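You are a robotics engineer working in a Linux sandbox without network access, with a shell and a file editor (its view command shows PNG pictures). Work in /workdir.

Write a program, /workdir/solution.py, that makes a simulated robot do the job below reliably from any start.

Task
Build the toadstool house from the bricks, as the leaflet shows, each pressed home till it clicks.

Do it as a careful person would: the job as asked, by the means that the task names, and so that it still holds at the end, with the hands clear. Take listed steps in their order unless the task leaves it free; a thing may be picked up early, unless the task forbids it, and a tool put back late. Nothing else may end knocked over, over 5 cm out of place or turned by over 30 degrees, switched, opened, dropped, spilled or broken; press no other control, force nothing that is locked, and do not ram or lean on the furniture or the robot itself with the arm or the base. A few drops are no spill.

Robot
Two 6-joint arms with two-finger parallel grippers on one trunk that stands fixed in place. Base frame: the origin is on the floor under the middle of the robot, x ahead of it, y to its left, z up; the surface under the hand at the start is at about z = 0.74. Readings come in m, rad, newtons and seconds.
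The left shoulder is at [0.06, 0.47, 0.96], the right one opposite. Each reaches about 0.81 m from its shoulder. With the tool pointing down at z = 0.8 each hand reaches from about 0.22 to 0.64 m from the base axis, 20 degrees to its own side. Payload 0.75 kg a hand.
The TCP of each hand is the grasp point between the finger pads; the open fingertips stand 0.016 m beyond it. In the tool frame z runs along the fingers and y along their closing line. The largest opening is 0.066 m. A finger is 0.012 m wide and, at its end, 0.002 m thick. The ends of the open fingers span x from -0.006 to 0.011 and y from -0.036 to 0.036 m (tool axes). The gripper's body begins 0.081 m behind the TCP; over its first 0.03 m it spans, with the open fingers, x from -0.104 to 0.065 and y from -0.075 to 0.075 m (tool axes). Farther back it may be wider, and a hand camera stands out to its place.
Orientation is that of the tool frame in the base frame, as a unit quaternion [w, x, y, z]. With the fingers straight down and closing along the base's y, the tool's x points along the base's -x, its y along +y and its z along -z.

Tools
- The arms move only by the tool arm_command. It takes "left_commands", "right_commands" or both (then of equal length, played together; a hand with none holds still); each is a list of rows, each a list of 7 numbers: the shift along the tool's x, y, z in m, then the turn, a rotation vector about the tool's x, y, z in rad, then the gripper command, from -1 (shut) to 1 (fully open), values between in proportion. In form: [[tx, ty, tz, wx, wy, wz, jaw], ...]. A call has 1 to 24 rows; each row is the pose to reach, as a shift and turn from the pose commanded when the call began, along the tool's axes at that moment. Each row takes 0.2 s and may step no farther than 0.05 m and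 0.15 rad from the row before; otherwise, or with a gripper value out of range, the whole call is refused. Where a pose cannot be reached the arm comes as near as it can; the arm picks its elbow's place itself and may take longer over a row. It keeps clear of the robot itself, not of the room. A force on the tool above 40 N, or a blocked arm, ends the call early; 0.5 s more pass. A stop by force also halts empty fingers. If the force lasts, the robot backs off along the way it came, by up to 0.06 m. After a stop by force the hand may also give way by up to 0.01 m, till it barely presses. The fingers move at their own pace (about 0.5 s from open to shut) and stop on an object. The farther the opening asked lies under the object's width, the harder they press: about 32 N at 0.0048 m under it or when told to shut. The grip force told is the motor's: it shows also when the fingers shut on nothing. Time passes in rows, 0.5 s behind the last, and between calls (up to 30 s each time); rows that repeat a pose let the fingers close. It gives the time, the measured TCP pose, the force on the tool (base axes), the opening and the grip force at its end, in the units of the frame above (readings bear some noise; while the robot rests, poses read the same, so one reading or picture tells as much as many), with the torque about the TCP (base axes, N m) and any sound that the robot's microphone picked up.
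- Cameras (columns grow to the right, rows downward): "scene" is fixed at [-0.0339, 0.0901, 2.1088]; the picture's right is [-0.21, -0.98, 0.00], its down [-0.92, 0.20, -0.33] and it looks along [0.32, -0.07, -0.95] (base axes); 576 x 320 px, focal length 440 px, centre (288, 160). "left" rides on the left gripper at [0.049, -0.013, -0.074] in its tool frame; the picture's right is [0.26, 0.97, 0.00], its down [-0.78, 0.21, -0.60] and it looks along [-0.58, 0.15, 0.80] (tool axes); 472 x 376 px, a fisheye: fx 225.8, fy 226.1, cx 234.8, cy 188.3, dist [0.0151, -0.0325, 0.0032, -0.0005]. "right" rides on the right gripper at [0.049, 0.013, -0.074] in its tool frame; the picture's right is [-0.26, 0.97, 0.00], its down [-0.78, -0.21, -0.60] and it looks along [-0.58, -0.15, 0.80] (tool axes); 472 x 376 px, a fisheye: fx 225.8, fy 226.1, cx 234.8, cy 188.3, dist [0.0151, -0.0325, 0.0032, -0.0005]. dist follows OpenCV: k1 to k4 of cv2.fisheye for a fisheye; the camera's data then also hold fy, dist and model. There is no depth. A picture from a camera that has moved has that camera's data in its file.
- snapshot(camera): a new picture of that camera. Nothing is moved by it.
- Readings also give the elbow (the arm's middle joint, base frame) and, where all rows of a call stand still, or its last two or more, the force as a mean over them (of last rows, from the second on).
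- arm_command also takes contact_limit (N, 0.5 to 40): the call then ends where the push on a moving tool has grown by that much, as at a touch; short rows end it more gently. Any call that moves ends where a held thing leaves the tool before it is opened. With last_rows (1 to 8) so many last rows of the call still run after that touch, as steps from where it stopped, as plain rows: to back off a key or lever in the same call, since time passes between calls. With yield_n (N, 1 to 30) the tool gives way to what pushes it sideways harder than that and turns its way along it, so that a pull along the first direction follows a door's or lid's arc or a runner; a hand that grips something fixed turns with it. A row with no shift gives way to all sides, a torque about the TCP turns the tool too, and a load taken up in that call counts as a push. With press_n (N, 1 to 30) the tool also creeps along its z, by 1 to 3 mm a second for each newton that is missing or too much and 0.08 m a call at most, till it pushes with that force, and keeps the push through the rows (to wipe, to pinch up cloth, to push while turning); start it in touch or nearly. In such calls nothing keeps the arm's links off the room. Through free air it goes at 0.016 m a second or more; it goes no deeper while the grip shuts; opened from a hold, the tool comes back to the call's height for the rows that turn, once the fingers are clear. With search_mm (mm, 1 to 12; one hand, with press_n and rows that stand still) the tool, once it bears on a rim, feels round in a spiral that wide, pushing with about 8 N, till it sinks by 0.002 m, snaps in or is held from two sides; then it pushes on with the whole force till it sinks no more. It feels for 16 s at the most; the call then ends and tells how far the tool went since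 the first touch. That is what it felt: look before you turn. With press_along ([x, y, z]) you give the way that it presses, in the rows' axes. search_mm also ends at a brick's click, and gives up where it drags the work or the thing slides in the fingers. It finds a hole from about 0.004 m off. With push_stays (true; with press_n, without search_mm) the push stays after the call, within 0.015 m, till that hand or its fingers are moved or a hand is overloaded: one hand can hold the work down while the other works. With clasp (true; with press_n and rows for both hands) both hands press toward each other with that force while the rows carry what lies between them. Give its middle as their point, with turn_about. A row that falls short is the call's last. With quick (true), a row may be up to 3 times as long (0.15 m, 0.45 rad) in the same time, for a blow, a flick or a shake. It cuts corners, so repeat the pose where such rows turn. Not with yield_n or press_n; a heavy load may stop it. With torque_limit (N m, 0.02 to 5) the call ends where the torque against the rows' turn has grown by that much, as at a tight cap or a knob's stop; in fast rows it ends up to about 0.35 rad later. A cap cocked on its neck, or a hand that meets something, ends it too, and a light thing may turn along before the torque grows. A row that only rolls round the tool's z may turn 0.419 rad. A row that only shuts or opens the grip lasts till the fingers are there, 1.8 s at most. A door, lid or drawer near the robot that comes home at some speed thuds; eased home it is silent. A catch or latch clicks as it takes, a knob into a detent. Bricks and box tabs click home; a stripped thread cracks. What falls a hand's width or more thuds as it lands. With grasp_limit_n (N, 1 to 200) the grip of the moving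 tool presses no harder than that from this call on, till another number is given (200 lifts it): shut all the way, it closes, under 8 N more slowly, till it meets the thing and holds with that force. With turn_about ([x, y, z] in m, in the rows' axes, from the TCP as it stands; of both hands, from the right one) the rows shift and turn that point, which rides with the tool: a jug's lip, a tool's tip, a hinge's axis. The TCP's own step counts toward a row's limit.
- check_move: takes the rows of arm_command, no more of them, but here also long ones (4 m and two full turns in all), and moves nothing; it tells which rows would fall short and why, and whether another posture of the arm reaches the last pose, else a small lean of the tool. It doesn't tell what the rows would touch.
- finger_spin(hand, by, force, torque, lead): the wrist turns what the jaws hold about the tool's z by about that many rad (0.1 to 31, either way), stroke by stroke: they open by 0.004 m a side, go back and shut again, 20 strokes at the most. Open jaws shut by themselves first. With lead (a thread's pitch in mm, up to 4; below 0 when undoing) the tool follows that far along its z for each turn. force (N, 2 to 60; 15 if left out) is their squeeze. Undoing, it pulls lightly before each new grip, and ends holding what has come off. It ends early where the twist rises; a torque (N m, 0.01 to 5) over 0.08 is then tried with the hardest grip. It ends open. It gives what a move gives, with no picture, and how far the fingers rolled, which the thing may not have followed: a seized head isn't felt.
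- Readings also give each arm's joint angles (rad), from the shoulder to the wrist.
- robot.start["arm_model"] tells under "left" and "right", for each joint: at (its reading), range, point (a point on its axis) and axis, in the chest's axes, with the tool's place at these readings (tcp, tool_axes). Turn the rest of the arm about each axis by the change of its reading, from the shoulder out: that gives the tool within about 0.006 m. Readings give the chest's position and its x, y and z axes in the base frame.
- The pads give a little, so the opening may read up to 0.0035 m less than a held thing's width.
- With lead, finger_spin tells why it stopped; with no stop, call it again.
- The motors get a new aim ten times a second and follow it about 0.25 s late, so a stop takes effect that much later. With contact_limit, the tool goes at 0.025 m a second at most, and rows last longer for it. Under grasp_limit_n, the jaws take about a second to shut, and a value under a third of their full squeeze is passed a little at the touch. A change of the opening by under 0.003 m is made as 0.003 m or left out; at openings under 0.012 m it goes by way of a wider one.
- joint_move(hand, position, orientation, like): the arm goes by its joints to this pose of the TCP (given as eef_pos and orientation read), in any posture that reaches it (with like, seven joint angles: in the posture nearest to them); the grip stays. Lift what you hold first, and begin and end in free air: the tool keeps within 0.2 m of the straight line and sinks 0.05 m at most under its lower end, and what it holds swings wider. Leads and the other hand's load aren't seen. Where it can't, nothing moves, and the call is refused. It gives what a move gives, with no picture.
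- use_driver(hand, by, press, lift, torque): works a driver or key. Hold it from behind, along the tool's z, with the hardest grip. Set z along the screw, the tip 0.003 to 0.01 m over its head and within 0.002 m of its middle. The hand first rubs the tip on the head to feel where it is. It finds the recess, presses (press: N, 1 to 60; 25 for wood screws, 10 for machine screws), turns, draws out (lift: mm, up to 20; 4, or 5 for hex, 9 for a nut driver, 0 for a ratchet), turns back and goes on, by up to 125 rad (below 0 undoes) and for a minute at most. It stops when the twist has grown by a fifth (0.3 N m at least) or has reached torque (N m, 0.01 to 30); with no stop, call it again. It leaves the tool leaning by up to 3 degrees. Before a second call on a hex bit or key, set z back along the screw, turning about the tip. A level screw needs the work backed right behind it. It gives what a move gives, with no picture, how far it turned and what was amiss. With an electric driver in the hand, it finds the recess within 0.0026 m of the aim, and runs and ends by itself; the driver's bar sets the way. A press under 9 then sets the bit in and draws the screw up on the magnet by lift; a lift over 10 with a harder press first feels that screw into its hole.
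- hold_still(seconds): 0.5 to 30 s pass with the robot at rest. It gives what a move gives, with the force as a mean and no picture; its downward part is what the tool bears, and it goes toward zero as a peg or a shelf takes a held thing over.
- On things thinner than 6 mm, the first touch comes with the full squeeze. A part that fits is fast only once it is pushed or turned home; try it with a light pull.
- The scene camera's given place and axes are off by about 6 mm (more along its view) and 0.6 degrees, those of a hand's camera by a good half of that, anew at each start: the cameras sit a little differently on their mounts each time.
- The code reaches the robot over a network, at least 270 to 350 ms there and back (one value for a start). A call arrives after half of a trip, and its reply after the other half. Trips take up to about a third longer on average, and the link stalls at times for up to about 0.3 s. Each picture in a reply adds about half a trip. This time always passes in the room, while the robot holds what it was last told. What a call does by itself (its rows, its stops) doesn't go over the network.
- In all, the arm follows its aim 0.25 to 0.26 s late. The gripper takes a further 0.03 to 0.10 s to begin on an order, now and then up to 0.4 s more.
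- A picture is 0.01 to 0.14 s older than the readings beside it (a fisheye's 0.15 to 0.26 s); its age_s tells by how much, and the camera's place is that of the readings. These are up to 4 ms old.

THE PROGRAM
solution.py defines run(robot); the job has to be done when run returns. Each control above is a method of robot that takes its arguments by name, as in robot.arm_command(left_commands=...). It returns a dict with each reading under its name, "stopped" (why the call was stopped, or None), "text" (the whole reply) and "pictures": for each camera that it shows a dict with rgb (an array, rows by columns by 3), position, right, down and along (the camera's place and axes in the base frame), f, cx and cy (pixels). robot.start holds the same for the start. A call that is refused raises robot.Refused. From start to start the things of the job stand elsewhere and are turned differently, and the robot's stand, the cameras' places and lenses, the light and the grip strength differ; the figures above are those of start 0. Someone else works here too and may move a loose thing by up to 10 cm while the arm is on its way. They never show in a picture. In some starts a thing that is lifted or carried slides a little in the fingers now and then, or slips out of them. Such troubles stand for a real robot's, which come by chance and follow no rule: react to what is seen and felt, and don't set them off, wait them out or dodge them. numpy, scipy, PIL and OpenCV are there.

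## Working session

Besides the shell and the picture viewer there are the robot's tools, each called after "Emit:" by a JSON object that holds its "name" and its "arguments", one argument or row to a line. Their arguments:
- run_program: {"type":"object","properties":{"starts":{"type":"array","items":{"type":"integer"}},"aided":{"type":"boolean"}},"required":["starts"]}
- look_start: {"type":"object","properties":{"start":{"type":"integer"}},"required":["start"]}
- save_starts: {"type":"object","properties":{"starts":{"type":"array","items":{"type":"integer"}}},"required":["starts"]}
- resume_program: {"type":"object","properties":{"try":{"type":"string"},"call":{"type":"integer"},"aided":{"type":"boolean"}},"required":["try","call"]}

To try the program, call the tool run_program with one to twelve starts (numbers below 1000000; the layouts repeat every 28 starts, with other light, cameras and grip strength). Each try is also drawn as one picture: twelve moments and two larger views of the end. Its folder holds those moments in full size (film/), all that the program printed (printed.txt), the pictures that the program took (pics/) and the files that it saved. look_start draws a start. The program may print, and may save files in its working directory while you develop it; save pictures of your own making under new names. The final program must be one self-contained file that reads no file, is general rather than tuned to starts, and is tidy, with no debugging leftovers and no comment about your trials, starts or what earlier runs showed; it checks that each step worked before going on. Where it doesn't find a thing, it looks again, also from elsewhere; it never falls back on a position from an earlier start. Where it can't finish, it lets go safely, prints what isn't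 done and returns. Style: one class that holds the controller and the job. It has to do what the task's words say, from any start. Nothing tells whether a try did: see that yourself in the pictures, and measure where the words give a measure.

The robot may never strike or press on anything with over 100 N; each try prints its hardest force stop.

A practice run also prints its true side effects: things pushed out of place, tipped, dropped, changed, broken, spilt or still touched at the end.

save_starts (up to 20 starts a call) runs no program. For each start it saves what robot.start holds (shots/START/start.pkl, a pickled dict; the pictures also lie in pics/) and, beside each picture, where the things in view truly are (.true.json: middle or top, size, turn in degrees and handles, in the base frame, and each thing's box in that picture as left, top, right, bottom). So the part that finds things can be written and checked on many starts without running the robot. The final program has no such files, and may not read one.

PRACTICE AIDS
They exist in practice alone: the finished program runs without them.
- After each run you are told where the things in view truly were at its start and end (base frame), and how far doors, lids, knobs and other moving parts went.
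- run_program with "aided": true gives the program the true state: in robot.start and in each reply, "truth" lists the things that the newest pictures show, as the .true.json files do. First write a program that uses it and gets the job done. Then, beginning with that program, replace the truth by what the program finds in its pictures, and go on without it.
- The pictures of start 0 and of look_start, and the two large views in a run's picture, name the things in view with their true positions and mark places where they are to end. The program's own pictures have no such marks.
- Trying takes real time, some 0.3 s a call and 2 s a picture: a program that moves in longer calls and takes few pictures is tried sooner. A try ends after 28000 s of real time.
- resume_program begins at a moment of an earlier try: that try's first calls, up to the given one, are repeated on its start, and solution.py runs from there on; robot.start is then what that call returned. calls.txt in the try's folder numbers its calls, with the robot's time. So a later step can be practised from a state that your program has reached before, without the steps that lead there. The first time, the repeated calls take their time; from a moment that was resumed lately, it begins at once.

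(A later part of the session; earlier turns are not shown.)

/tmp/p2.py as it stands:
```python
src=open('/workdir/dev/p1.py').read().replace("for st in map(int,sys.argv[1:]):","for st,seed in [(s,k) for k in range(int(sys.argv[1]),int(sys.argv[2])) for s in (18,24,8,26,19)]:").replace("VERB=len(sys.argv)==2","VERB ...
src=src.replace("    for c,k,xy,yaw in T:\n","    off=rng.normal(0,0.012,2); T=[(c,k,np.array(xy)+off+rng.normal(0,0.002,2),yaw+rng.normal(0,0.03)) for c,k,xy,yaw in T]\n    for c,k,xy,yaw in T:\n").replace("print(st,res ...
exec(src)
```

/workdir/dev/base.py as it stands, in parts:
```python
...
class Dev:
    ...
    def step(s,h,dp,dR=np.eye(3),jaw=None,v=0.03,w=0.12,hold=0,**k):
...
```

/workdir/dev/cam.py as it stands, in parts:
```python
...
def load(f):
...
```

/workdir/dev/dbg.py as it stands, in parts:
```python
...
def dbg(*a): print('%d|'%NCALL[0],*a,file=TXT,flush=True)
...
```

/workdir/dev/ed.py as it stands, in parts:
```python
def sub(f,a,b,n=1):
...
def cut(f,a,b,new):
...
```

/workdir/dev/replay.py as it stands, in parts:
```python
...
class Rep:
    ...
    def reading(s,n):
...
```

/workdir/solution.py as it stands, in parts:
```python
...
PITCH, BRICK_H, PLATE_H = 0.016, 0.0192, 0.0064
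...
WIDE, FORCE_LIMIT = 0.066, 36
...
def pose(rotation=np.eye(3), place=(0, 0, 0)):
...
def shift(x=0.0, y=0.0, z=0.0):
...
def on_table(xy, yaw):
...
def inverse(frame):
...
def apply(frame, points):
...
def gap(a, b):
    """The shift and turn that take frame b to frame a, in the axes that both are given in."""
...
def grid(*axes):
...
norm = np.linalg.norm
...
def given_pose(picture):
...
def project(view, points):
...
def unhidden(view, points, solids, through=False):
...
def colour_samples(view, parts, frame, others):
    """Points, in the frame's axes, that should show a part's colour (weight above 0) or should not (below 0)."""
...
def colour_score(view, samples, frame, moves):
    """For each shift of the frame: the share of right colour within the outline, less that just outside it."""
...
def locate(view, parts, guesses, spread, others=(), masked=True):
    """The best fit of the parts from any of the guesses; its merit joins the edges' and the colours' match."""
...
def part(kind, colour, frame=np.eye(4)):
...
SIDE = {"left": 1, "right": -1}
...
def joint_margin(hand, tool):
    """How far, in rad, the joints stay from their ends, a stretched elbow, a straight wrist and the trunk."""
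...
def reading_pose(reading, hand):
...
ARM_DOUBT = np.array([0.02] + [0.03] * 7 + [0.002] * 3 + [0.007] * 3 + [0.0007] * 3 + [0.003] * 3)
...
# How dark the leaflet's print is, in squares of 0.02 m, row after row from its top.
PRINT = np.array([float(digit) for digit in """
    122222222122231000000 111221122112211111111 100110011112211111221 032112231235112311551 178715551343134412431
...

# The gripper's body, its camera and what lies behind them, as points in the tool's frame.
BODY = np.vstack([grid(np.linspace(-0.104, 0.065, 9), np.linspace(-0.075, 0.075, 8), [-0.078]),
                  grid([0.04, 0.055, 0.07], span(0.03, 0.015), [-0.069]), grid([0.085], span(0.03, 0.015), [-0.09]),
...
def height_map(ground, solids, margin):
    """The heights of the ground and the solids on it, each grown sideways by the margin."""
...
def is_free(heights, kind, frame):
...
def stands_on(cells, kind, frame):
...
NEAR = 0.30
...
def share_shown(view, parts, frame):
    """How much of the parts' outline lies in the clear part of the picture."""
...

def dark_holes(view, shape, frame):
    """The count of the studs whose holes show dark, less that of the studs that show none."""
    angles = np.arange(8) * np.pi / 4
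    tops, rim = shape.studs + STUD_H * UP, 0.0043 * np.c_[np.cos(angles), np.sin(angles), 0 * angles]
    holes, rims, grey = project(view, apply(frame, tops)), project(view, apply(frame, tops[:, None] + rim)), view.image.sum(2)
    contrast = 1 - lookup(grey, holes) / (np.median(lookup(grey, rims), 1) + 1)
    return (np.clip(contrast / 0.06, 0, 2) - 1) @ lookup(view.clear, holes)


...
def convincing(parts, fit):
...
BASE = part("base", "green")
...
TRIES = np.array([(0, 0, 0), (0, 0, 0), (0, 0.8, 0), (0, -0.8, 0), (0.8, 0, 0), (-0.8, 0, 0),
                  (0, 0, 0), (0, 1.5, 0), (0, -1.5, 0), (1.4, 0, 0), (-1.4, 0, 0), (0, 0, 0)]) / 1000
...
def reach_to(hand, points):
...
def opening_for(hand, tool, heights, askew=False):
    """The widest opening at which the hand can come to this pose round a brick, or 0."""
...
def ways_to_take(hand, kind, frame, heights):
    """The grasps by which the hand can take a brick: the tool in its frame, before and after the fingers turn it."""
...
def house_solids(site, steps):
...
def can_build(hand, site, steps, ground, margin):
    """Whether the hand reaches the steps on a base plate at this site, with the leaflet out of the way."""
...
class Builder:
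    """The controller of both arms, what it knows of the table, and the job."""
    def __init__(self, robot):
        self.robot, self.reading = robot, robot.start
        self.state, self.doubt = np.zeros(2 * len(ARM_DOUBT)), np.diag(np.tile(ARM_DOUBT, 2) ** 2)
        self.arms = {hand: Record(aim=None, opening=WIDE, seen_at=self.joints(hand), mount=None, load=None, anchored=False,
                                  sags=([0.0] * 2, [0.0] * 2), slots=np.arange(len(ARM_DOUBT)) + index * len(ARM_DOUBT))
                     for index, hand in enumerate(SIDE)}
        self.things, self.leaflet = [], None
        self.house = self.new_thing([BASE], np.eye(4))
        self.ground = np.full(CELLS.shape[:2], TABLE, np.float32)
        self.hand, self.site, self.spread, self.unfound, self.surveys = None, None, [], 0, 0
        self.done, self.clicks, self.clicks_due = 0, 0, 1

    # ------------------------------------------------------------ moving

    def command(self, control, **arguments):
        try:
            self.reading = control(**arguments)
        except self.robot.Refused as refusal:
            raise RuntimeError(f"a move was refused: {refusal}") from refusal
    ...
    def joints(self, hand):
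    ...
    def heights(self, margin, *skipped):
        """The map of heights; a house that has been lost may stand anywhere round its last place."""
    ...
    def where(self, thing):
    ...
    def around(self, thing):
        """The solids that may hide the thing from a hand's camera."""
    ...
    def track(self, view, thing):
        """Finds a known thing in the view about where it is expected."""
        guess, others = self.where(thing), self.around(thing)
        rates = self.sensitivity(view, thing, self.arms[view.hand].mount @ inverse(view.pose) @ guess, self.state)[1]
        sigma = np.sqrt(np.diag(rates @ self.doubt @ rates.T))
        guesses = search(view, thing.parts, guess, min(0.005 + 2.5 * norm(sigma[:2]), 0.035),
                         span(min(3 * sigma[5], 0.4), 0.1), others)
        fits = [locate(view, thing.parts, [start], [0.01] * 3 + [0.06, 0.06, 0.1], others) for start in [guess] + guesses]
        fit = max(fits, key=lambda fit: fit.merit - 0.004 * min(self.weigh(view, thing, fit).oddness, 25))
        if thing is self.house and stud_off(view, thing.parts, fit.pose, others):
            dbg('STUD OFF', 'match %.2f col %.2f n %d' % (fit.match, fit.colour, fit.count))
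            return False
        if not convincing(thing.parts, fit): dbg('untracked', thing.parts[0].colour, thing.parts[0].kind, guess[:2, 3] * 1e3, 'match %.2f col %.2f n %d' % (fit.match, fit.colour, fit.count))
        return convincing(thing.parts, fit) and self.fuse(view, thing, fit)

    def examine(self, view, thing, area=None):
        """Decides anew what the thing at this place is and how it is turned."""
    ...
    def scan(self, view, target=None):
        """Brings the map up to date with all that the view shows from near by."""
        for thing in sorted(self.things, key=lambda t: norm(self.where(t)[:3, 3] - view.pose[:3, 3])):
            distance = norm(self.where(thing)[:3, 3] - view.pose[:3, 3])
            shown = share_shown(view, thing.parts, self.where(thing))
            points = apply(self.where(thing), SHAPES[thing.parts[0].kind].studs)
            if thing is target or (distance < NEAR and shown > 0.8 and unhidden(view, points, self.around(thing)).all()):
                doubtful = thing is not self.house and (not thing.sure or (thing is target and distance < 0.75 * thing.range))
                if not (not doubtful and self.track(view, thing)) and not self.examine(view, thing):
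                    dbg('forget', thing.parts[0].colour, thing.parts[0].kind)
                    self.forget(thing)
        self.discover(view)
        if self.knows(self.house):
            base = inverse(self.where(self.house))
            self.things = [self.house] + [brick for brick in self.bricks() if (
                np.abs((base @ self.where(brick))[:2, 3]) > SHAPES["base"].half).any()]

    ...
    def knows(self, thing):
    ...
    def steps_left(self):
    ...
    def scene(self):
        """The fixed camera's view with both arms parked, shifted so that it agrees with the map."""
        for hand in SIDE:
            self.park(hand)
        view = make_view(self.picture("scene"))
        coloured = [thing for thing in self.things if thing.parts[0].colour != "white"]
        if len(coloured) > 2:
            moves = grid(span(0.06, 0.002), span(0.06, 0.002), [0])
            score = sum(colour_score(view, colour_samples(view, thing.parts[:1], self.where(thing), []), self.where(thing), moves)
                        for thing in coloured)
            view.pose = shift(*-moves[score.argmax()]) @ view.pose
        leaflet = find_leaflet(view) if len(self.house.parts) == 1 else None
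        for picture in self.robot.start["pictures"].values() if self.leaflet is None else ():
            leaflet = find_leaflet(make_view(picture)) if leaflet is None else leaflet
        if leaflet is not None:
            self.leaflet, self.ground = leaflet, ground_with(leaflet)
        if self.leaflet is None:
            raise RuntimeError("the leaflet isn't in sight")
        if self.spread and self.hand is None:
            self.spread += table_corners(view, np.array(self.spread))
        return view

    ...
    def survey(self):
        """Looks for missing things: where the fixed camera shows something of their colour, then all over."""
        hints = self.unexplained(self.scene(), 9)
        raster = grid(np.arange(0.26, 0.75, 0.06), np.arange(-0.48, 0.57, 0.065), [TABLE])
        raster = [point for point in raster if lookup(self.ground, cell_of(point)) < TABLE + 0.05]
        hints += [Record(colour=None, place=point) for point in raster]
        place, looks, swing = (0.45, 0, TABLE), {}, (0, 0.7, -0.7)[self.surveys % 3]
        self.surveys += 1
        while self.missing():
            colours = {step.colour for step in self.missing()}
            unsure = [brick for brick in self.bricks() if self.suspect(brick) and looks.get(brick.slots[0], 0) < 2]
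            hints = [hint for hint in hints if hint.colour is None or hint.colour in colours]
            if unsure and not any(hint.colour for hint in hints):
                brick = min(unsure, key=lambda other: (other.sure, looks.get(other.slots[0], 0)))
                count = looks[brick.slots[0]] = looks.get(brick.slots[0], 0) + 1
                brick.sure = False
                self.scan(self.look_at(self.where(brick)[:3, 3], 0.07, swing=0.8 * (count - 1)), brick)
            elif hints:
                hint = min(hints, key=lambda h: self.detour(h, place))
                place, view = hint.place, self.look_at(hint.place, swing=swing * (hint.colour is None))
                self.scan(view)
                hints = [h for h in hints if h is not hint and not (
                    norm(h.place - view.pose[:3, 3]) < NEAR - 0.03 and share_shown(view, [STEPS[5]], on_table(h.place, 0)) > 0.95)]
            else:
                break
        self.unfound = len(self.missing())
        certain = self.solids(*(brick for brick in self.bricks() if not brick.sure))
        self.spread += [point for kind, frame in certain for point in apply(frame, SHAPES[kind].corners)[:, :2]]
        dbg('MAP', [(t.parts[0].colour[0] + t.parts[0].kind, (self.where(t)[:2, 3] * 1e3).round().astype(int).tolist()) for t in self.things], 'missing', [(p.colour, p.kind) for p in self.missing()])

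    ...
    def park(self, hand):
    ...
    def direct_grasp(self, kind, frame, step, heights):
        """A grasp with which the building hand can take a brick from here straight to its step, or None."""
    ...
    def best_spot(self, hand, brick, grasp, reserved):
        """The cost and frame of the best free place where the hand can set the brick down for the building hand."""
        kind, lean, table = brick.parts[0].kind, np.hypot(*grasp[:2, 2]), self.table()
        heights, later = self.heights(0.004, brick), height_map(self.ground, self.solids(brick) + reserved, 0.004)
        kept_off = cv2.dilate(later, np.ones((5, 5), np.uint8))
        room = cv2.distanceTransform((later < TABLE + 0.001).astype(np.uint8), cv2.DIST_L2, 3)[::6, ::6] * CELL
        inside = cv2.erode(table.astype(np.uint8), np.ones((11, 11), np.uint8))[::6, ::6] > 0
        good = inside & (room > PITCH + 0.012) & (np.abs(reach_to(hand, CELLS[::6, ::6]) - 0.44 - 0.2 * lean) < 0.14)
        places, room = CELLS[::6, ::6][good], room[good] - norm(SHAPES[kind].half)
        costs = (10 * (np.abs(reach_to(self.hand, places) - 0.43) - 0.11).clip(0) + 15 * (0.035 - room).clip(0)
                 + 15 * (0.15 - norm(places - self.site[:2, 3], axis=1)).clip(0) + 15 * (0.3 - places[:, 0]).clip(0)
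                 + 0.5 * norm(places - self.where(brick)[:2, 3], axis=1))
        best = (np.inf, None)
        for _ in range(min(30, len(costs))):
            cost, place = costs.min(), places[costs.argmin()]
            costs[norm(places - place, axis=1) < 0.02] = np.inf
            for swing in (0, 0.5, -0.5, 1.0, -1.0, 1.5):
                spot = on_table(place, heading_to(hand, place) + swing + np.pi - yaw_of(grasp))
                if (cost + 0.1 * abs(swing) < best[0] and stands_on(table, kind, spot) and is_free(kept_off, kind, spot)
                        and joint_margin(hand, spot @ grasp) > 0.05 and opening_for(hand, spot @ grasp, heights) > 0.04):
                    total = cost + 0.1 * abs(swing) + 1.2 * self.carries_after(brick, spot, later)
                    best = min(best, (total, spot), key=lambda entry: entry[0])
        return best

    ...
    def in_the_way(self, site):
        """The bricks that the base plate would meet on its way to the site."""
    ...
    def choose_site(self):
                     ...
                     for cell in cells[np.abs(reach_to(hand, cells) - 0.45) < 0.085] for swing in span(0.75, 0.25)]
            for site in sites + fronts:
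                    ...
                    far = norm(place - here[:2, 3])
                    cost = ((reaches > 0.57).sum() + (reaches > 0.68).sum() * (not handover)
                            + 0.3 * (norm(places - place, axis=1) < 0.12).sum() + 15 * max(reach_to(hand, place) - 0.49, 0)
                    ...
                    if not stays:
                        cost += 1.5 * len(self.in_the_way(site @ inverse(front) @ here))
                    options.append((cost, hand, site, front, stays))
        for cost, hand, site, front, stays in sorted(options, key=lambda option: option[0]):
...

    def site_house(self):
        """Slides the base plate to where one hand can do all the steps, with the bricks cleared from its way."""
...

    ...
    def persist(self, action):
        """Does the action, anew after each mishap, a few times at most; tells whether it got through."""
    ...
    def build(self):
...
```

```bash
cd /workdir; sed -n 331,680p src/l_job.py
```

```text
            if ways and self.knows(self.house) and not self.in_the_way(self.site):
                self.slide(self.hand, self.house, self.site, ways[-1])
            self.find(BASE)
            if can_build(self.hand, self.where(self.house), self.steps_left(), self.ground, 0.08):
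                return
        raise RuntimeError("the base plate can't be brought within reach")

    def sight(self, hand, brick):
        """Sees how the brick sits in the fingers, and tells whether the house stands on the table where it was."""
        view, tool = self.look(hand), self.tool(hand)
        loose, guess = np.array([0.003, 0.001, 0.003, 0.02, 0.1, 0.02]), tool @ brick.held
        shares = (0.015, (1, 1, 1, 0.1, 0.015, 0.5), 1)
        start = guess if brick.sighted else locate(view, brick.parts, [guess], loose * shares[1], masked=False).pose
        steady, shifted, tilted = (locate(view, brick.parts, [start], loose * share, masked=False) for share in shares)
        if max(shifted.match, tilted.match) < 0.55:
            guesses = [tool @ shift(x, 0, z) @ pose(rot_y(tilt)) @ brick.held
                       for x, z, tilt in grid(span(0.008, 0.004), span(0.008, 0.004), span(0.2, 0.2))]
            tilted = locate(view, brick.parts, guesses, loose, masked=False)
        fits = ((steady, 0.05 if brick.sighted else -1), (shifted, 0), (tilted, -0.07))
        fit = max(fits, key=lambda entry: entry[0].match + entry[1])[0]
        dbg('held', gap(inverse(tool) @ fit.pose, brick.held) * U, 'match %.2f %.2f %.2f' % (steady.match, shifted.match, tilted.match), 'tilted by', gap(tilted.pose, fit.pose) * U)
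        if fit.match < 0.28 or not self.holds(hand):
            raise RuntimeError("the brick isn't seen in the fingers")
        brick.held, brick.sighted = inverse(tool) @ fit.pose, True
        self.loosen(self.house, 0.001)
        return self.track(view, self.house)

    def expect_house(self, seen):
        if not seen:
            self.forget(self.house)
            raise RuntimeError("the house isn't where it was")

    def slot(self, step, height=0.0, aside=0.0):
        return self.where(self.house) @ step.pose @ shift(aside, 0, height)

    def height(self, hand, held, step):
        """How far the frame that rides with the tool is above the step's slot."""
        return (self.tool(hand) @ held)[2, 3] - self.slot(step)[2, 3]

    def clicked(self):
        return self.clicks >= self.clicks_due

    def push_home(self, hand, held, step, hardest, stuck=0.0026):
        """Comes down and presses ever harder till the frame held clicks into the slot; gives up where it stays up or slips."""
        push, before = 7, self.clicks
        if abs(self.height(hand, held, step)) > 0.02:
            raise RuntimeError("the hand isn't just over the studs")
        self.loosen(self.house, 0.003)
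        try:
            self.lower(hand, self.height(hand, held, step) - 0.0035, push)
            start, landed = self.joints(hand), self.tool(hand) @ held
            while True:
                dbg('TRY' if push == 7 else 'press', round(push), gap(inverse(self.slot(step)) @ self.tool(hand) @ held, np.eye(4)) * U * 10, self.reading[hand + '_wrist_force'])
                height, drift = self.height(hand, held, step), norm(gap(self.tool(hand) @ held, landed)[:2])
                if height > 0.0022:
                    self.clicks_due = max(self.clicks_due, self.clicks + 1)
                more = min(6, hardest - push, (FORCE_LIMIT - norm(self.reading[hand + "_wrist_force"])) / 2)
                astray = height < -0.0018 or (height > stuck and push > 18) or (height > 0.002 and drift > 0.0015)
                if (self.clicked() and self.clicks > before) or astray or more < 1.5:
                    break
                push += more
                self.press(hand, start, push)
        except RuntimeError as stop:
            print(f"While pressing: {stop}")
        self.rest(hand)

    def sits(self, hand, brick, step):
        """Whether the brick has taken hold of its studs: it has clicked or sunk onto them, or the house comes up with it."""
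        if self.height(hand, brick.held, step) < 0.0022:
            if self.clicked():
                return True
            seen = self.sight(hand, brick)
            error = gap(self.tool(hand) @ brick.held, self.slot(step))
            dbg('sunk', error * U)
            if seen and norm(error[:2]) < 0.0015 and error[2] < 0.003 and norm(error[3:]) < 0.05:
                return True
        touch, before = self.tool(hand), (self.state.copy(), self.doubt.copy())
        for _ in range(3):
            self.move(hand, shift(z=0.0085 - self.height(hand, brick.held, step)) @ self.tool(hand), pace=0.006)
            if not self.sight(hand, brick):
                break
            dbg('raised', self.height(hand, brick.held, step) * 1e3)
            if self.height(hand, brick.held, step) > 0.006:
                self.clicks_due = self.clicks + 1
                return False
        dbg('LIFTED')
        self.state, self.doubt = before
        self.loosen(self.house, 0.003)
        self.move(hand, touch, pace=0.004, push=4)
        return True

    def count_studs(self, hand, brick, step):
        """Sights the base plate from over its middle, where a short edge shows that tells one stud from the next."""
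        tool = self.slot(step, 0.05) @ inverse(brick.held)
        self.travel(hand, tool @ shift((inverse(tool) @ self.where(self.house))[0, 3] + 0.012))
        self.expect_house(self.sight(hand, brick))

    def line_up(self, hand, brick, step, offset):
        """Brings the brick to just above its studs by what the hand's camera shows, down past any brick beside it."""
        error = gap(self.tool(hand) @ brick.held, self.slot(step))
        if norm(error[:3]) > 0.012 or norm(error[3:5]) > 0.02:
            reach = SHAPES[step.kind].half[0] + 0.001
            aside = 0.0025 * any(abs(apart[2]) < 0.001 and norm(apart[:2]) < reach + SHAPES[p.kind].half[0]
                                 for p in self.house.parts for apart in [gap(p.pose, step.pose)])
            self.check_grip(brick, step)
            if len(self.house.parts) < 3:
                self.count_studs(hand, brick, step)
            self.travel(hand, self.slot(step, 0.032, aside) @ inverse(brick.held))
            self.expect_house(self.sight(hand, brick))
            self.check_grip(brick, step)
            way = [self.slot(step, 0.028, aside), self.slot(step, 0.012, aside), self.slot(step, 0.0075)]
            self.move(hand, *way @ inverse(brick.held), pace=0.01)
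            self.expect_house(self.sight(hand, brick))
        self.check_grip(brick, step)
        self.settle(hand, brick.held, self.slot(step, 0.004) @ pose(place=offset))

    @staticmethod
    def check_grip(brick, step):
        grasp = inverse(brick.held)
        turned = min(norm(gap(grasp, wanted)[3:]) for wanted in step.grasps)
        if turned > 0.16 or apply(grasp, TIP)[2] < max(finger_height(step.kind) - 0.0045, -0.002):
            raise RuntimeError("the brick has shifted in the fingers")

    def fit_on(self, hand, step, lined_up=False):
        """Sets the brick held onto its studs and presses it home; one that doesn't go on is lifted and tried again."""
        brick = self.arms[hand].load
        for attempt, offset in enumerate(TRIES):
            if attempt or not lined_up:
                self.line_up(hand, brick, step, offset)
            self.push_home(hand, brick.held, step, 25 if step.pose[2, 3] < BRICK_H else 35, 0.0026 + 0.0002 * min(attempt, 4))
            if self.sits(hand, brick, step):
                self.house.parts = self.house.parts + [step]
                return self.let_go(hand)
        raise RuntimeError("the brick doesn't go onto its studs")

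    def seen_home(self, hand, step):
        """Whether the hand's camera shows the step's brick down on its seat."""
        above = self.slot(step, 0.012) @ building_grasp(hand, self.where(self.house), step)[0] @ shift(z=-0.03)
        if norm(gap(self.tool(hand), above)[:3]) > 0.05:
            self.travel(hand, above, WIDE)
        view = self.look(hand)
        self.loosen(self.house, 0.003)
        self.expect_house(self.track(view, self.house))
        others = house_solids(self.where(self.house), [p for p in self.house.parts if p is not step])
        fit = locate(view, [part(step.kind, step.colour)], [self.slot(step, height) for height in (0, 0.002, 0.004)],
                     [5e-5, 5e-5, 0.002, 0.001, 0.001, 0.001], others)
        dbg('seat', gap(fit.pose, self.slot(step)) * U, 'match %.2f col %.2f n %d' % (fit.match, fit.colour, fit.count))
        beside = [self.slot(step) @ shift(*move) for move in PITCH * np.r_[np.eye(2), -np.eye(2)]]
        if len(self.house.parts) < 4 and fit.match < 0.5:
            if locate(view, [part(step.kind, step.colour)], beside, [0.001] * 6, others).match > fit.match + 0.25:
                raise RuntimeError("the brick sits on the wrong studs")
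        return bool(fit.match > 0.4 and gap(fit.pose, self.slot(step))[2] < 0.0015)

    def thumb(self, hand, step, along):
        """Presses on the brick's studs with the fingertips; tells whether they found it down on its seat."""
        lower = [p for p in self.house.parts if abs(p.pose[2, 3] - step.pose[2, 3]) > 0.001 and p is not step]
        heights = height_map(self.ground, self.solids(self.house) + house_solids(self.where(self.house), lower), 0.002)
        point = (step.middle + along * (SHAPES[step.kind].half[0] - PITCH), 0)
        ways = [(pair, touch) for heading, lean in step.ways for pair in stud_pairs(step.kind, heading, point, 240)[:4]
                for touch in [touch_on(hand, self.slot(step), pair, [lean], heights)] if touch is not None]
        if not ways:
            return False
        pair, touch = min(ways, key=lambda way: way[0].cost + 0.3 * norm(
            (joints_for(hand, self.slot(step) @ way[1]) - self.joints(hand))[[3, 5]]))
        held = inverse(touch) @ shift(z=-0.001)
        self.travel(hand, self.slot(step, 0.035) @ touch, WIDE)
        self.expect_house(self.track(self.look(hand), self.house))
        self.move(hand, self.slot(step, 0.02) @ touch, opening=pair.opening)
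        self.move(hand, self.slot(step, 0.008) @ touch, pace=0.008)
        self.settle(hand, held, self.slot(step, 0.002), 0.0007)
        dbg('THUMB', step.colour, step.kind, pair.place * 1e3, round(pair.heading, 2), round(pair.opening, 4))
        self.push_home(hand, held, step, 40, 0.003)
        felt = bool(abs(self.height(hand, held, step)) < 0.0015)
        dbg('thumbed', self.clicked(), self.height(hand, held, step) * 1e3)
        self.move(hand, self.slot(step, 0.015) @ touch, pace=0.012)
        self.move(hand, self.slot(step, 0.035) @ touch, opening=WIDE)
        return felt

    def make_sure(self, hand, step):
        """Thumbs the brick till it has clicked and is seen or felt home; without a click, it must be seen and felt so."""
        seen, felt = self.seen_home(hand, step), False
        for along in (0, 0.6, -0.6):
            if self.clicked() and (seen or felt):
                return True
            felt = self.thumb(hand, step, along)
            seen = self.seen_home(hand, step)
        return self.clicked() + seen + felt >= 2

    def take_back(self, hand, step):
        """Grips the step's brick again where it lies on its studs."""
        grasp = building_grasp(hand, self.where(self.house), step)[0]
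        dbg('AGAIN')
        self.travel(hand, self.slot(step, 0.03) @ grasp, 0.042)
        self.move(hand, self.slot(step, 0.0035) @ grasp, pace=0.008)
        self.house.parts = self.house.parts[:-1]
        self.grip(hand, self.new_thing([part(step.kind, step.colour)], self.slot(step)), self.slot(step, 0.0035), grasp)

    def find(self, wanted):
        """Looks again for all that has got lost, and makes sure of the base plate and the part wanted."""
        def lacking():
            return not self.knows(self.house) or not any(alike(wanted, thing.parts[0]) for thing in self.things)

        if lacking() or len(self.missing()) > self.unfound:
            self.survey()
        if lacking():
            raise RuntimeError(f"the {wanted.colour} {wanted.kind} isn't found" if self.knows(self.house) else "the base plate isn't found")

    def hemmed_in(self, brick):
        """Whether the house, grown up to this brick's turn, would leave the hands no easy grasp of it."""
        kind, frame = brick.parts[0].kind, self.where(brick)
        turns = [index for index, step in enumerate(STEPS) if alike(step, brick.parts[0])]
        if norm(gap(frame, self.site)[:2]) > 0.25 or not turns or turns[-1] < self.done or brick.moves > 2:
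            return False
        grown = height_map(self.ground, house_solids(self.site, STEPS[:turns[-1]]), 0.006 if brick.moves else 0.012)
        return not any(brick.moves or (grasp.risk == 0 and grasp.lean < 0.8)
                       for hand in SIDE for grasp in ways_to_take(hand, kind, frame, grown))

    def fetch(self, step):
        """Gets the step's brick into the building hand, and first the base plate and other bricks to where they serve."""
        for _ in range(20):
            self.find(step)
            if self.hand is None or not can_build(self.hand, self.where(self.house), self.steps_left(), self.ground, 0.02):
                self.scene()
                self.site_house()
                continue
            self.site = self.where(self.house)
            fitting = [brick for brick in self.bricks() if alike(step, brick.parts[0])]
            fitting.sort(key=lambda brick: norm(gap(self.where(brick), self.site)[:2])
                         + reach_to(self.hand, self.where(brick)[:3, 3]).clip(0.57))
            grasps = [self.direct_grasp(step.kind, self.where(brick), step, self.heights(0.004, brick)) for brick in fitting]
            brick, grasp = next(((b, g) for b, g in zip(fitting, grasps) if g is not None), (fitting[0], None))
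            if any(self.bring(other, house_solids(self.site, STEPS)) for other in self.bricks()
                   if other is not brick and self.hemmed_in(other)):
                continue
            if grasp is None:
                self.make_room(brick)
            elif self.pick(self.hand, brick, grasp, grasp):
                wanted = inverse(building_grasp(self.hand, self.site, step)[0])
                brick.held = min(twins(step.kind, brick.held), key=lambda held: norm(gap(held, wanted)))
                return
        raise RuntimeError("the brick can't be fetched")

    def add_brick(self, step):
        """Does one step of the leaflet; a brick that isn't found home is taken hold of and fitted anew."""
        if self.house.parts[-1] is step:
            self.find(BASE)
        else:
            self.fetch(step)
            self.clicks_due = self.clicks + 1
            self.fit_on(self.hand, step)
        for _ in range(2):
            if self.make_sure(self.hand, step):
                return
            self.take_back(self.hand, step)
            self.fit_on(self.hand, step, lined_up=True)
        raise RuntimeError("the brick doesn't stay home")

    def firm_up(self):
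        """Presses once more on all that is on top, so that a brick that has popped loose clicks home again."""
        for step, along in ((STEPS[-3], 1), (STEPS[-3], -1), (STEPS[-2], 0), (STEPS[-1], 0)):
            self.find(BASE)
            self.clicks_due = max(self.clicks + 1, len(STEPS))
            self.thumb(self.hand, step, along)

    def set_house_down(self, hand):
        """Where the house hangs from the brick held, sets it back on the table and lets go."""
        step, view, tool = self.steps_left()[0], self.look(hand), self.tool(hand)
        if alike(step, self.arms[hand].load.parts[0]) and not self.track(view, self.house):
            guesses = [tool @ self.arms[hand].load.held @ shift(z=-up) @ inverse(step.pose) for up in (0, 0.003)]
            fit = locate(view, self.house.parts, guesses, [0.003] * 3 + [0.05] * 3, self.loads())
            dbg('HANGS', fit.match, fit.colour, fit.count)
            if convincing(self.house.parts, fit) and fit.match > 0.45:
                self.move(hand, self.where(self.house) @ inverse(fit.pose) @ tool, pace=0.008, push=3)
                self.loosen(self.house, 0.005)
                self.house.parts, self.things = self.house.parts + [step], [self.house] + self.bricks()
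                self.let_go(hand)

    def recover(self):
        """Frees both hands after a mishap and looks at where it was; a brick that is still held is set down."""
        for hand, arm in self.arms.items():
            below, low = on_table(self.tool(hand)[:2, 3], 0), self.tool(hand)[2, 3] < TABLE + 0.2
            if arm.load and not self.holds(hand):
                arm.load = None
            if low:
                self.rest(hand, None if arm.load else max(arm.opening, 0.042))
                self.move(hand, shift(z=0.035) @ self.tool(hand), pace=0.012)
            if arm.load and self.steps_left() and norm(gap(below, self.where(self.house))[:2]) < 0.08:
                self.set_house_down(hand)
            if arm.load:
                if not self.knows(self.house):
                    self.survey()
                reserved = house_solids(self.where(self.house), STEPS) + [("base", below)]
                spot = self.best_spot(hand, arm.load, inverse(arm.load.held), reserved)[1]
                self.put_down(hand, self.where(arm.load) if spot is None else spot)
            if low and self.leaflet is not None:
                self.scan(self.look_at(below[:3, 3], hand=hand))

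    def prepare(self):
        """Finds how each hand's camera sits, by the fingertips against the brightest of three backgrounds."""
        for hand, arm in self.arms.items():
            picture, tool = self.robot.start["pictures"][hand], reading_pose(self.robot.start, hand)
            images = [picture["rgb"]]
            self.anchor(hand)
            for _ in range(2):
                self.move(hand, shift(-0.03, 0.075 * SIDE[hand]) @ self.tool(hand), opening=WIDE)
                images.append(self.picture(hand)["rgb"])
            arm.mount = camera_mount(dict(picture, rgb=np.max(images, 0)), tool)
            dbg('mount', gap(arm.mount, inverse(tool) @ given_pose(picture)) * U)

    def attempt(self, *actions):
        """Does the actions in turn; tells whether that went without a mishap."""
        try:
            for action in actions:
                action()
        except (RuntimeError, ValueError) as mishap:
            print(f"With {self.done} of {len(STEPS)} bricks built in: {mishap}")
            dbg('MISHAP', mishap, traceback.format_exc() if isinstance(mishap, ValueError) else '')
            return False
        return True

    def persist(self, action):
        """Does the action, anew after each mishap, a few times at most; tells whether it got through."""
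        return self.attempt(action) or any(self.attempt(self.recover, action) for _ in range(5))

    def build(self):
        for step in STEPS[self.done:]:
            dbg('STEP', self.done + 1, step.colour, step.kind, self.reading['time_s'], 'clicks', self.clicks, ckpt(self))
            if not self.persist(lambda: self.add_brick(step)):
                break
            self.done += 1
        dbg('FINAL', self.clicks, ckpt(self))
        for _ in range(2):
            if self.clicks < self.done == len(STEPS):
                self.persist(self.firm_up)
        self.attempt(self.recover)
        for hand in SIDE:
            self.attempt(lambda: self.park(hand))
        if self.done < len(STEPS):
            print("Not built in: " + ", ".join(f"{step.colour} {step.kind}" for step in STEPS[self.done:]))
        elif self.clicks < len(STEPS):
            print("The house stands, but not every brick was heard to click home.")
        else:
            print("The house is built.")
```

```bash
cd /workdir; grep -n '' src/*.py | awk -F: '{f=$1; n=$2; $1="";$2=""; print}' >/dev/null; python - <<'E'
import glob
for f in sorted(glob.glob('src/*.py')):
    for i,l in enumerate(open(f).read().split('\n'),1):
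        if len(l)>120 and 'dbg(' not in l: print(f[4],i,len(l),l)
E
cat dev/ed.py; grep -c 'dbg(' src/*.py
```

```text
d 41 121     """How far the rim of the gripper's body stays from the slanted plane that the robot keeps clear before its trunk."""
e 13 137     113221112111123331111 103110058410106888711 035310047810106998611 054410177710107999811 124311123411114555411""" if digit.isdigit()])
f 54 126     holes, rims, grey = project(view, apply(frame, tops)), project(view, apply(frame, tops[:, None] + rim)), view.image.sum(2)
f 62 126     yaws = np.arange(0, (shape.period if len(parts) == 1 else 2 * np.pi) - 0.01, np.pi / (12 if shape.half[0] < 0.04 else 20))
g 10 124     """A brick about this column and row of the base plate, its x pointing outward; it is held over the studs it sits on."""
g 72 122     for skew, lean in grid([0, 0.15, -0.15, 0.3, -0.3, 0.5, -0.5][:7 if square else 5], [0, 0.2, 0.38, 0.54, 0.68, 0.85]):
k 9 123         self.arms = {hand: Record(aim=None, opening=WIDE, seen_at=self.joints(hand), mount=None, load=None, anchored=False,
k 159 123         """Takes the tool to the target's height within the slack, unless it is kept well off; tells whether it is near."""
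k 220 121         """Pushes straight down; the joints with little friction keep the tool where it was at the joint angles start."""
k 336 121         return [(arm.load.parts[0].kind, self.tool(hand) @ arm.load.held) for hand, arm in self.arms.items() if arm.load]
k 351 122         fits = [locate(view, thing.parts, [start], [0.01] * 3 + [0.06, 0.06, 0.1], others) for start in [guess] + guesses]
k 398 121             if thing is target or (distance < NEAR and shown > 0.8 and unhidden(view, points, self.around(thing)).all()):
k 399 126                 doubtful = thing is not self.house and (not thing.sure or (thing is target and distance < 0.75 * thing.range))
l 29 130             score = sum(colour_score(view, colour_samples(view, thing.parts[:1], self.where(thing), []), self.where(thing), moves)
l 72 131                     norm(h.place - view.pose[:3, 3]) < NEAR - 0.03 and share_shown(view, [STEPS[5]], on_table(h.place, 0)) > 0.95)]
l 162 127         openings = [opening_for(self.hand, tool, heights) * (joint_margin(self.hand, tool) > 0.025) for tool in frame @ grasps]
l 195 121                         and joint_margin(hand, spot @ grasp) > 0.05 and opening_for(hand, spot @ grasp, heights) > 0.04):
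l 201 121         """Moves a brick toward a free place near the building hand, or else slides it; tells whether there was a way."""
l 218 125         """The opening, and the tool in the thing's frame along the way, by which the fingertips can slide it to the goal."""
l 220 126         maps = [np.maximum(heights, height_map(self.ground, house_solids(frame, thing.parts[1:]), 0.004)) for frame in frames]
l 258 126             if stands_on(table, kind, goal) and (gain > 0.02 or (not bumps and any(ways_to_take(hand, kind, goal, heights)))):
l 307 123                             + 0.3 * (norm(places - place, axis=1) < 0.12).sum() + 15 * max(reach_to(hand, place) - 0.49, 0)
l 308 128                             + 5 * far + 20 * max(far - 0.25, 0) + 0.5 * abs(gap(site, front)[5]) + 2 * (not stays) + swing ** 2)
l 374 127         """Comes down and presses ever harder till the frame held clicks into the slot; gives up where it stays up or slips."""
l 398 125         """Whether the brick has taken hold of its studs: it has clicked or sunk onto them, or the house comes up with it."""
l 460 126             self.push_home(hand, brick.held, step, 25 if step.pose[2, 3] < BRICK_H else 35, 0.0026 + 0.0002 * min(attempt, 4))
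l 510 122         """Thumbs the brick till it has clicked and is seen or felt home; without a click, it must be seen and felt so."""
l 536 140             raise RuntimeError(f"the {wanted.colour} {wanted.kind} isn't found" if self.knows(self.house) else "the base plate isn't found")
l 549 122         """Gets the step's brick into the building hand, and first the base plate and other bricks to where they serve."""
l 552 123             if self.hand is None or not can_build(self.hand, self.where(self.house), self.steps_left(), self.ground, 0.02):
l 560 125             grasps = [self.direct_grasp(step.kind, self.where(brick), step, self.heights(0.004, brick)) for brick in fitting]
def sub(f,a,b,n=1):
    f='/workdir/src/'+{'a':'a_geometry','b':'b_shapes','c':'c_vision','d':'d_arm','e':'e_room','f':'f_find','g':'g_plan','k':'k_control','l':'l_job'}[f]+'.py'
    s=open(f).read(); assert s.count(a)>=1,(f,a); assert n==0 or s.count(a)==n,(f,a,s.count(a)); open(f,'w').write(s.replace(a,b))
def cut(f,a,b,new):
    f='/workdir/src/'+{'a':'a_geometry','b':'b_shapes','c':'c_vision','d':'d_arm','e':'e_room','f':'f_find','g':'g_plan','k':'k_control','l':'l_job'}[f]+'.py'
    s=open(f).read(); assert s.count(a)==1,(f,a,s.count(a)); i=s.index(a); j=s.index(b,i+1) if b else len(s); open(f,'w').write(s[:i]+new+s[j:])
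src/a_geometry.py:0
src/b_shapes.py:0
src/c_vision.py:0
src/d_arm.py:0
src/e_room.py:1
src/f_find.py:0
src/g_plan.py:0
src/k_control.py:8
src/l_job.py:23
```

```bash
cd /workdir; cat > /tmp/e1.py <<'E'
exec(open('/workdir/dev/ed.py').read())
sub('d','''"""How far the rim of the gripper's body stays from the slanted plane that the robot keeps clear before its trunk."""''',
 '''"""How far the gripper's body stays from the slanted plane that the robot keeps clear before its trunk."""''')
cut('e','PRINT = np.array','\n# The gripper','''PRINT = np.array([float(digit) for row in """
    122222222122231000000 111221122112211111111 100110011112211111221 032112231235112311551 178715551343134412431
    000011221233123312331 215220024002412232112 004102231041114211411 025302541254115411541 035313531253125312531
    113221112111123331111 103110058410106888711 035310047810106998611 054410177710107999811 124311123411114555411
    """.split() for digit in row])
''')
sub('f','''    holes, rims, grey = project(view, apply(frame, tops)), project(view, apply(frame, tops[:, None] + rim)), view.image.sum(2)
''','''    holes, rims = project(view, apply(frame, tops)), project(view, apply(frame, tops[:, None] + rim))
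    grey = view.image.sum(2)
''')
sub('f','''    yaws = np.arange(0, (shape.period if len(parts) == 1 else 2 * np.pi) - 0.01, np.pi / (12 if shape.half[0] < 0.04 else 20))
''','''    period = shape.period if len(parts) == 1 else 2 * np.pi
    yaws = np.arange(0, period - 0.01, np.pi / (12 if shape.half[0] < 0.04 else 20))
''')
sub('g','''"""A brick about this column and row of the base plate, its x pointing outward; it is held over the studs it sits on."""''',
 '''"""A brick about this column and row of the base plate, its x outward; it is held over the studs it sits on."""''')
sub('g','''    for skew, lean in grid([0, 0.15, -0.15, 0.3, -0.3, 0.5, -0.5][:7 if square else 5], [0, 0.2, 0.38, 0.54, 0.68, 0.85]):
''','''    skews = [0, 0.15, -0.15, 0.3, -0.3] + [0.5, -0.5] * int(square)
    for skew, lean in grid(skews, [0, 0.2, 0.38, 0.54, 0.68, 0.85]):
''')
cut('k','        self.arms = {hand: Record(aim=None','        self.things, self.leaflet','''        self.arms = {hand: self.new_arm(hand, index) for index, hand in enumerate(SIDE)}
''')
sub('k','''        self.done, self.clicks, self.clicks_due = 0, 0, 1
''','''        self.done, self.clicks, self.clicks_due = 0, 0, 1

    def new_arm(self, hand, index):
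        """An arm as it stands at the start; its slots are where its errors are kept in the state."""
        mount = inverse(reading_pose(self.reading, hand)) @ given_pose(self.reading["pictures"][hand])
        return Record(aim=self.joints(hand), seen_at=self.joints(hand), anchored=False, opening=WIDE, load=None,
                      mount=mount, sags=([0.0] * 2, [0.0] * 2), slots=np.arange(len(ARM_DOUBT)) + index * len(ARM_DOUBT))
''')
sub('k','''        return Record(aim=self.joints(hand), seen_at=self.joints(hand), anchored=False, opening=WIDE, load=None,
                      mount=mount, sags=([0.0] * 2, [0.0] * 2), slots=np.arange(len(ARM_DOUBT)) + index * len(ARM_DOUBT))
''','''        slots = np.arange(len(ARM_DOUBT)) + index * len(ARM_DOUBT)
        return Record(aim=self.joints(hand), seen_at=self.joints(hand), anchored=False, opening=WIDE, load=None,
                      mount=mount, sags=([0.0] * 2, [0.0] * 2), slots=slots)
''')
sub('k','''"""Takes the tool to the target's height within the slack, unless it is kept well off; tells whether it is near."""''',
 '''"""Takes the tool to the target's height within the slack, unless it is kept off; tells if it is near."""''')
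sub('k','''"""Pushes straight down; the joints with little friction keep the tool where it was at the joint angles start."""''',
 '''"""Pushes straight down; the joints with little friction keep the tool where it was at the angles start."""''')
sub('k','''        return [(arm.load.parts[0].kind, self.tool(hand) @ arm.load.held) for hand, arm in self.arms.items() if arm.load]
''','''        return [(arm.load.parts[0].kind, self.tool(hand) @ arm.load.held)
                for hand, arm in self.arms.items() if arm.load]
''')
sub('k','''        fits = [locate(view, thing.parts, [start], [0.01] * 3 + [0.06, 0.06, 0.1], others) for start in [guess] + guesses]
''','''        spread = [0.01] * 3 + [0.06, 0.06, 0.1]
        fits = [locate(view, thing.parts, [start], spread, others) for start in [guess] + guesses]
''')
cut('k','            if thing is target or (distance < NEAR','                    dbg(\'forget\'','''            plain = distance < NEAR and shown > 0.8 and unhidden(view, points, self.around(thing)).all()
            if thing is target or plain:
                nearer = thing is target and distance < 0.75 * thing.range
                trusted = thing is self.house or (thing.sure and not nearer)
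                if not (trusted and self.track(view, thing)) and not self.examine(view, thing):
''')
cut('l','            score = sum(colour_score','            view.pose = shift(*-moves','''            score = sum(colour_score(view, colour_samples(view, thing.parts[:1], frame, []), frame, moves)
                        for thing, frame in zip(coloured, map(self.where, coloured)))
''')
cut('l','                hints = [h for h in hints if h is not hint and not (','            else:\n                break\n        self.unfound','''                hints = [other for other in hints if other is not hint and not covers(view, other.place)]
''')
sub('f','''def dark_holes(''','''def covers(view, place):
    """Whether the view would show a long brick at this place whole and from near by."""
    near = norm(place - view.pose[:3, 3]) < NEAR - 0.03
    return near and share_shown(view, [part("2x4", "red")], on_table(place, 0)) > 0.95


def dark_holes(''')
sub('l','''        openings = [opening_for(self.hand, tool, heights) * (joint_margin(self.hand, tool) > 0.025) for tool in frame @ grasps]
''','''        openings = [opening_for(self.hand, tool, heights) * (joint_margin(self.hand, tool) > 0.025)
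                    for tool in frame @ grasps]
''')
sub('l','''                if (cost + 0.1 * abs(swing) < best[0] and stands_on(table, kind, spot) and is_free(kept_off, kind, spot)
                        and joint_margin(hand, spot @ grasp) > 0.05 and opening_for(hand, spot @ grasp, heights) > 0.04):
''','''                tool = spot @ grasp
                if (cost + 0.1 * abs(swing) < best[0] and stands_on(table, kind, spot) and is_free(kept_off, kind, spot)
                        and joint_margin(hand, tool) > 0.05 and opening_for(hand, tool, heights) > 0.04):
''')
sub('l','''"""Moves a brick toward a free place near the building hand, or else slides it; tells whether there was a way."""''',
 '''"""Moves a brick toward a free place near the building hand, or else slides it; tells if there was a way."""''')
sub('l','''"""The opening, and the tool in the thing's frame along the way, by which the fingertips can slide it to the goal."""''',
 '''"""Ways for the fingertips to slide the thing to the goal: the opening, and the tool in its frame as it goes."""''')
sub('l','''"""Ways for the fingertips to slide the thing to the goal: the opening, and the tool in its frame as it goes."""''',
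 '''"""Ways for the fingertips to slide the thing to the goal: the opening, and the tool's poses in its frame."""''')
sub('l','''        maps = [np.maximum(heights, height_map(self.ground, house_solids(frame, thing.parts[1:]), 0.004)) for frame in frames]
''','''        maps = [np.maximum(heights, height_map(self.ground, house_solids(frame, thing.parts[1:]), 0.004))
                for frame in frames]
''')
sub('l','''            if stands_on(table, kind, goal) and (gain > 0.02 or (not bumps and any(ways_to_take(hand, kind, goal, heights)))):
                plans.append((bumps + 5 * length - 25 * gain, goal))
''','''            if stands_on(table, kind, goal):
                if gain > 0.02 or (not bumps and any(ways_to_take(hand, kind, goal, heights))):
                    plans.append((bumps + 5 * length - 25 * gain, goal))
''')
cut('l','                    cost = ((reaches > 0.57).sum()','                    options.append(','''                    cost = (reaches > 0.57).sum() + (reaches > 0.68).sum() * (not handover)
                    cost += 0.3 * (norm(places - place, axis=1) < 0.12).sum()
                    cost += 15 * max(reach_to(hand, place) - 0.49, 0) + swing ** 2
                    cost += 5 * far + 20 * max(far - 0.25, 0) + 0.5 * abs(gap(site, front)[5])
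                    if not stays:
                        cost += 2 + 1.5 * len(self.in_the_way(site @ inverse(front) @ here))
''')
sub('l','''"""Comes down and presses ever harder till the frame held clicks into the slot; gives up where it stays up or slips."""''',
 '''"""Comes down and presses ever harder till the frame held clicks into the slot, or stays up, or slips."""''')
sub('l','''"""Whether the brick has taken hold of its studs: it has clicked or sunk onto them, or the house comes up with it."""''',
 '''"""Whether the brick holds on its studs: it has clicked or sunk onto them, or the house comes up with it."""''')
sub('l','''        brick = self.arms[hand].load
        for attempt, offset in enumerate(TRIES):''','''        brick, hardest = self.arms[hand].load, 25 if step.pose[2, 3] < BRICK_H else 35
        for attempt, offset in enumerate(TRIES):''')
sub('l','''step, 25 if step.pose[2, 3] < BRICK_H else 35, 0.0026 + 0.0002''','''step, hardest, 0.0026 + 0.0002''')
sub('l','''"""Thumbs the brick till it has clicked and is seen or felt home; without a click, it must be seen and felt so."""''',
 '''"""Thumbs the brick till it has clicked and is seen or felt home; with no click, it must be seen and felt."""''')
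sub('l','''            raise RuntimeError(f"the {wanted.colour} {wanted.kind} isn't found" if self.knows(self.house) else "the base plate isn't found")
''','''            lost = wanted if self.knows(self.house) else BASE
            raise RuntimeError(f"the {lost.colour} {lost.kind} isn't found")
''')
sub('l','''"""Gets the step's brick into the building hand, and first the base plate and other bricks to where they serve."""''',
 '''"""Gets the step's brick into the building hand, after the base plate and others are where they serve."""''')
sub('l','''            if self.hand is None or not can_build(self.hand, self.where(self.house), self.steps_left(), self.ground, 0.02):
''','''            if self.hand is None or not self.within_reach(0.02):
''')
sub('l','''            if can_build(self.hand, self.where(self.house), self.steps_left(), self.ground, 0.08):
''','''            if self.within_reach(0.08):
''')
sub('l','''    def site_house(self):''','''    def within_reach(self, margin):
        return can_build(self.hand, self.where(self.house), self.steps_left(), self.ground, margin)

    def site_house(self):''')
sub('l','''            grasps = [self.direct_grasp(step.kind, self.where(brick), step, self.heights(0.004, brick)) for brick in fitting]
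''','''            grasps = [self.direct_grasp(step.kind, self.where(brick), step, self.heights(0.004, brick))
                      for brick in fitting]
''')
sub('k','''        if not convincing(thing.parts, fit): dbg('untracked',''','''        convincing(thing.parts, fit) or dbg('untracked',''')
sub('l','''except (RuntimeError, ValueError) as mishap:''','''except (RuntimeError, ValueError, IndexError, cv2.error) as mishap:''')
sub('l','''if isinstance(mishap, ValueError) else \'\'''','''if not isinstance(mishap, RuntimeError) else \'\'''')
sub('l','''        self.attempt(self.recover)
        for hand in SIDE:
            self.attempt(lambda: self.park(hand))
''','''        self.persist(self.recover)
        for hand in SIDE:
            self.persist(lambda: self.park(hand))
''')
sub('l','''    def build(self):
''','''    def build(self):
        """Does the leaflet's steps in their order, clears the hands and tells how far it got."""
''')
E
python /tmp/e1.py
cat > dev/final.py <<'E'
import glob,re
text=''.join(open(f).read() for f in sorted(glob.glob('/workdir/src/[a-z]_*.py')))
lines=[l for l in text.split('\n') if 'dbg(' not in l]
text='\n'.join(lines).rstrip('\n')+'''


def run(robot):
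    builder = Builder(robot)
    builder.attempt(builder.prepare)
    builder.build()
'''
open('/workdir/solution.py','w').write(text)
compile(text,'solution.py','exec')
print(len(text.split('\n')),'lines; long:',[(i+1,len(l)) for i,l in enumerate(text.split('\n')) if len(l)>120])
E
python dev/final.py; grep -n 'ckpt\|traceback\| U\b\|show(' solution.py
```

```text
1891 lines; long: []
```

```bash
cd /workdir; cat > dev/lint.py <<'E'
import ast,builtins,symtable
src=open('/workdir/solution.py').read(); tree=ast.parse(src)
loads={n.id for n in ast.walk(tree) if isinstance(n,ast.Name) and isinstance(n.ctx,ast.Load)}
attrs={n.attr for n in ast.walk(tree) if isinstance(n,ast.Attribute) and isinstance(n.ctx,ast.Load)}
top=set()
for n in tree.body:
    if isinstance(n,(ast.FunctionDef,ast.ClassDef)): top.add(n.name)
    elif isinstance(n,ast.Assign): top|={x.id for t in n.targets for x in ast.walk(t) if isinstance(x,ast.Name)}
    elif isinstance(n,(ast.Import,ast.ImportFrom)): top|={(a.asname or a.name) for a in n.names}
print('unused top',top-loads)
for c in tree.body:
    if isinstance(c,ast.ClassDef): print('unused methods',[f.name for f in c.body if isinstance(f,ast.FunctionDef) and f.name not in attrs])
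for f in ast.walk(tree):
    if isinstance(f,ast.FunctionDef):
        st={n.id for n in ast.walk(f) if isinstance(n,ast.Name) and isinstance(n.ctx,ast.Store)}|{a.arg for a in f.args.args}
        ld={n.id for n in ast.walk(f) if isinstance(n,ast.Name) and isinstance(n.ctx,ast.Load)}
        u=st-ld-{'_'}
        if u: print(f.name,'unused',u)
def walk(t):
    for s in t.get_symbols():
        if s.is_global() and s.is_referenced() and s.get_name() not in top and not hasattr(builtins,s.get_name()): print('undefined',t.get_name(),s.get_name())
    for c in t.get_children(): walk(c)
walk(symtable.symtable(src,'s','exec'))
stores={n.attr for n in ast.walk(tree) if isinstance(n,ast.Attribute) and isinstance(n.ctx,ast.Store)}|{k.arg for n in ast.walk(tree) if isinstance(n,ast.Call) and getattr(n.func,'id','')=='Record' for k in n.keywords}
print('fields never read',stores-attrs)
E
python dev/lint.py; grep -n '#' solution.py | grep -v -- '-----'; cat dev/p2.py | head -40; cat dev/replay.py | head -60
```

```text
unused top {'run'}
unused methods ['__init__']
undefined top hand
undefined top side
undefined top row
undefined top digit
undefined top entry
fields never read {'surprise'}
434:# The open fingers' tips in the tool's frame: the outline that the hand's camera sees of each.
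456:# The joints' stiffness in N m/rad, and how far a joint's aim has to lead it to move it back or forth, in rad.
465:# How far an arm may truly be from its readings: joint offsets, sag with reach, the tool's seat, and a local rest.
492:# How dark the leaflet's print is, in squares of 0.02 m, row after row from its top.
499:# The gripper's body, its camera and what lies behind them, as points in the tool's frame.
676:# The round bricks go in beside the finished house: the hand leans away from it, turned and tilted by so much.
703:# Where a brick is tried, one place after the other, about where its studs are seen.
"""p2.py layout:seed ... (noisy planner dry run; one argument = verbose)"""
src=open('/workdir/dev/p1.py').read().replace("for st in map(int,sys.argv[1:]):","for st,seed in [map(int,a.split(':')) for a in sys.argv[1:]]:").replace("default_rng(st)","default_rng(st+100*seed)")
src=src.replace("    for c,k,xy,yaw in T:\n","    off=rng.normal(0,0.012,2); T=[(c,k,np.array(xy)+off+rng.normal(0,0.002,2),yaw+rng.normal(0,0.03)) for c,k,xy,yaw in T]\n    for c,k,xy,yaw in T:\n").replace("print(st,res","print(st,seed,(off*1e3).round(),res")
src+='''
    if VERB:
        im=np.dstack([((b.heights(0)-TABLE)*4000).clip(0,255).astype(np.uint8)]*3); im[b.table()&(im[...,0]==0)]=(60,40,0)
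        for h in SIDE:
            for r in (0.57,0.68,0.78): cv2.circle(im,tuple(cell_of(SHOULDER[h]).astype(int).tolist()),int(r/CELL),(0,200,0) if h==b.hand else (0,0,200),1)
        cv2.imwrite('/tmp/pl_%d_%d.png'%(st,seed),np.rot90(im[100:700,100:450])[:,::-1])
'''
exec(src)
"""Replays a recorded try (open loop) with the current source. replay(run, ck, until, patch)"""
exec(open('/workdir/dev/lib.py').read())
import traceback,re
U=np.array([1e3]*3+[57.3]*3); NCALL=[0]; VERB=[False]
def dbg(*a):
    if VERB[0]: print('%d|'%NCALL[0],*a)
def ckpt(b): return ''
class Done(BaseException): pass
class Rep:
    class Refused(Exception): pass
    def __init__(s,run,until):
        s.log=dict(pickle.load(open(f'/workdir/runs/{run}/log.pkl','rb'))); s.pics=pics_of(run); s.until=until; s.ev={}
        for l in open(f'/workdir/runs/{run}/trace.txt'):
            if '| ** ' in l:
                n=int(l.split('|')[0]); r=l.split('| ** ')[1].strip().split(' ',1)[1]
                s.ev[n]=(None if r.startswith('None') else r, r if ('click' in r or 'pop' in r) else None)
            if '| CLIPPED' in l: s.ev.setdefault(-int(l.split('|')[0]),1)
    def reading(s,n):
        k=max(i for i in s.log if i<=n); r={'time_s':0,'text':'out of reach' if -n in s.ev else ''}
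        r['stopped'],r['heard']=s.ev.get(n,(None,None))
        for h,v in s.log[k].items():
            for key,x in zip(('_joint angles','_eef_pos','_orientation','_wrist_force','_gripper_width'),v): r[h+key]=x
        return r
    def __getattr__(s,name):
        def f(**k):
            NCALL[0]+=1; n=NCALL[0]
            if n>s.until: raise Done('end')
            if (name=='snapshot')!=(n in s.pics): raise Done('diverged at %d'%n)
            r=s.reading(n)
            if name=='snapshot':
                if k['camera'] not in s.pics[n]: raise Done('diverged cam at %d'%n)
                r['pictures']={k['camera']:load_pic(s.pics[n])}
            return r
        return f
def replay(run,ck,until,cls=None):
    r=Rep(run,until); NCALL[0]=ck; r.start=r.reading(ck); b=(cls or Builder)(r); vars(b).update(vars(load_ck(run,ck)))
    try: b.build()
    except Done as e: return b,str(e)
    return b,'finished'
```

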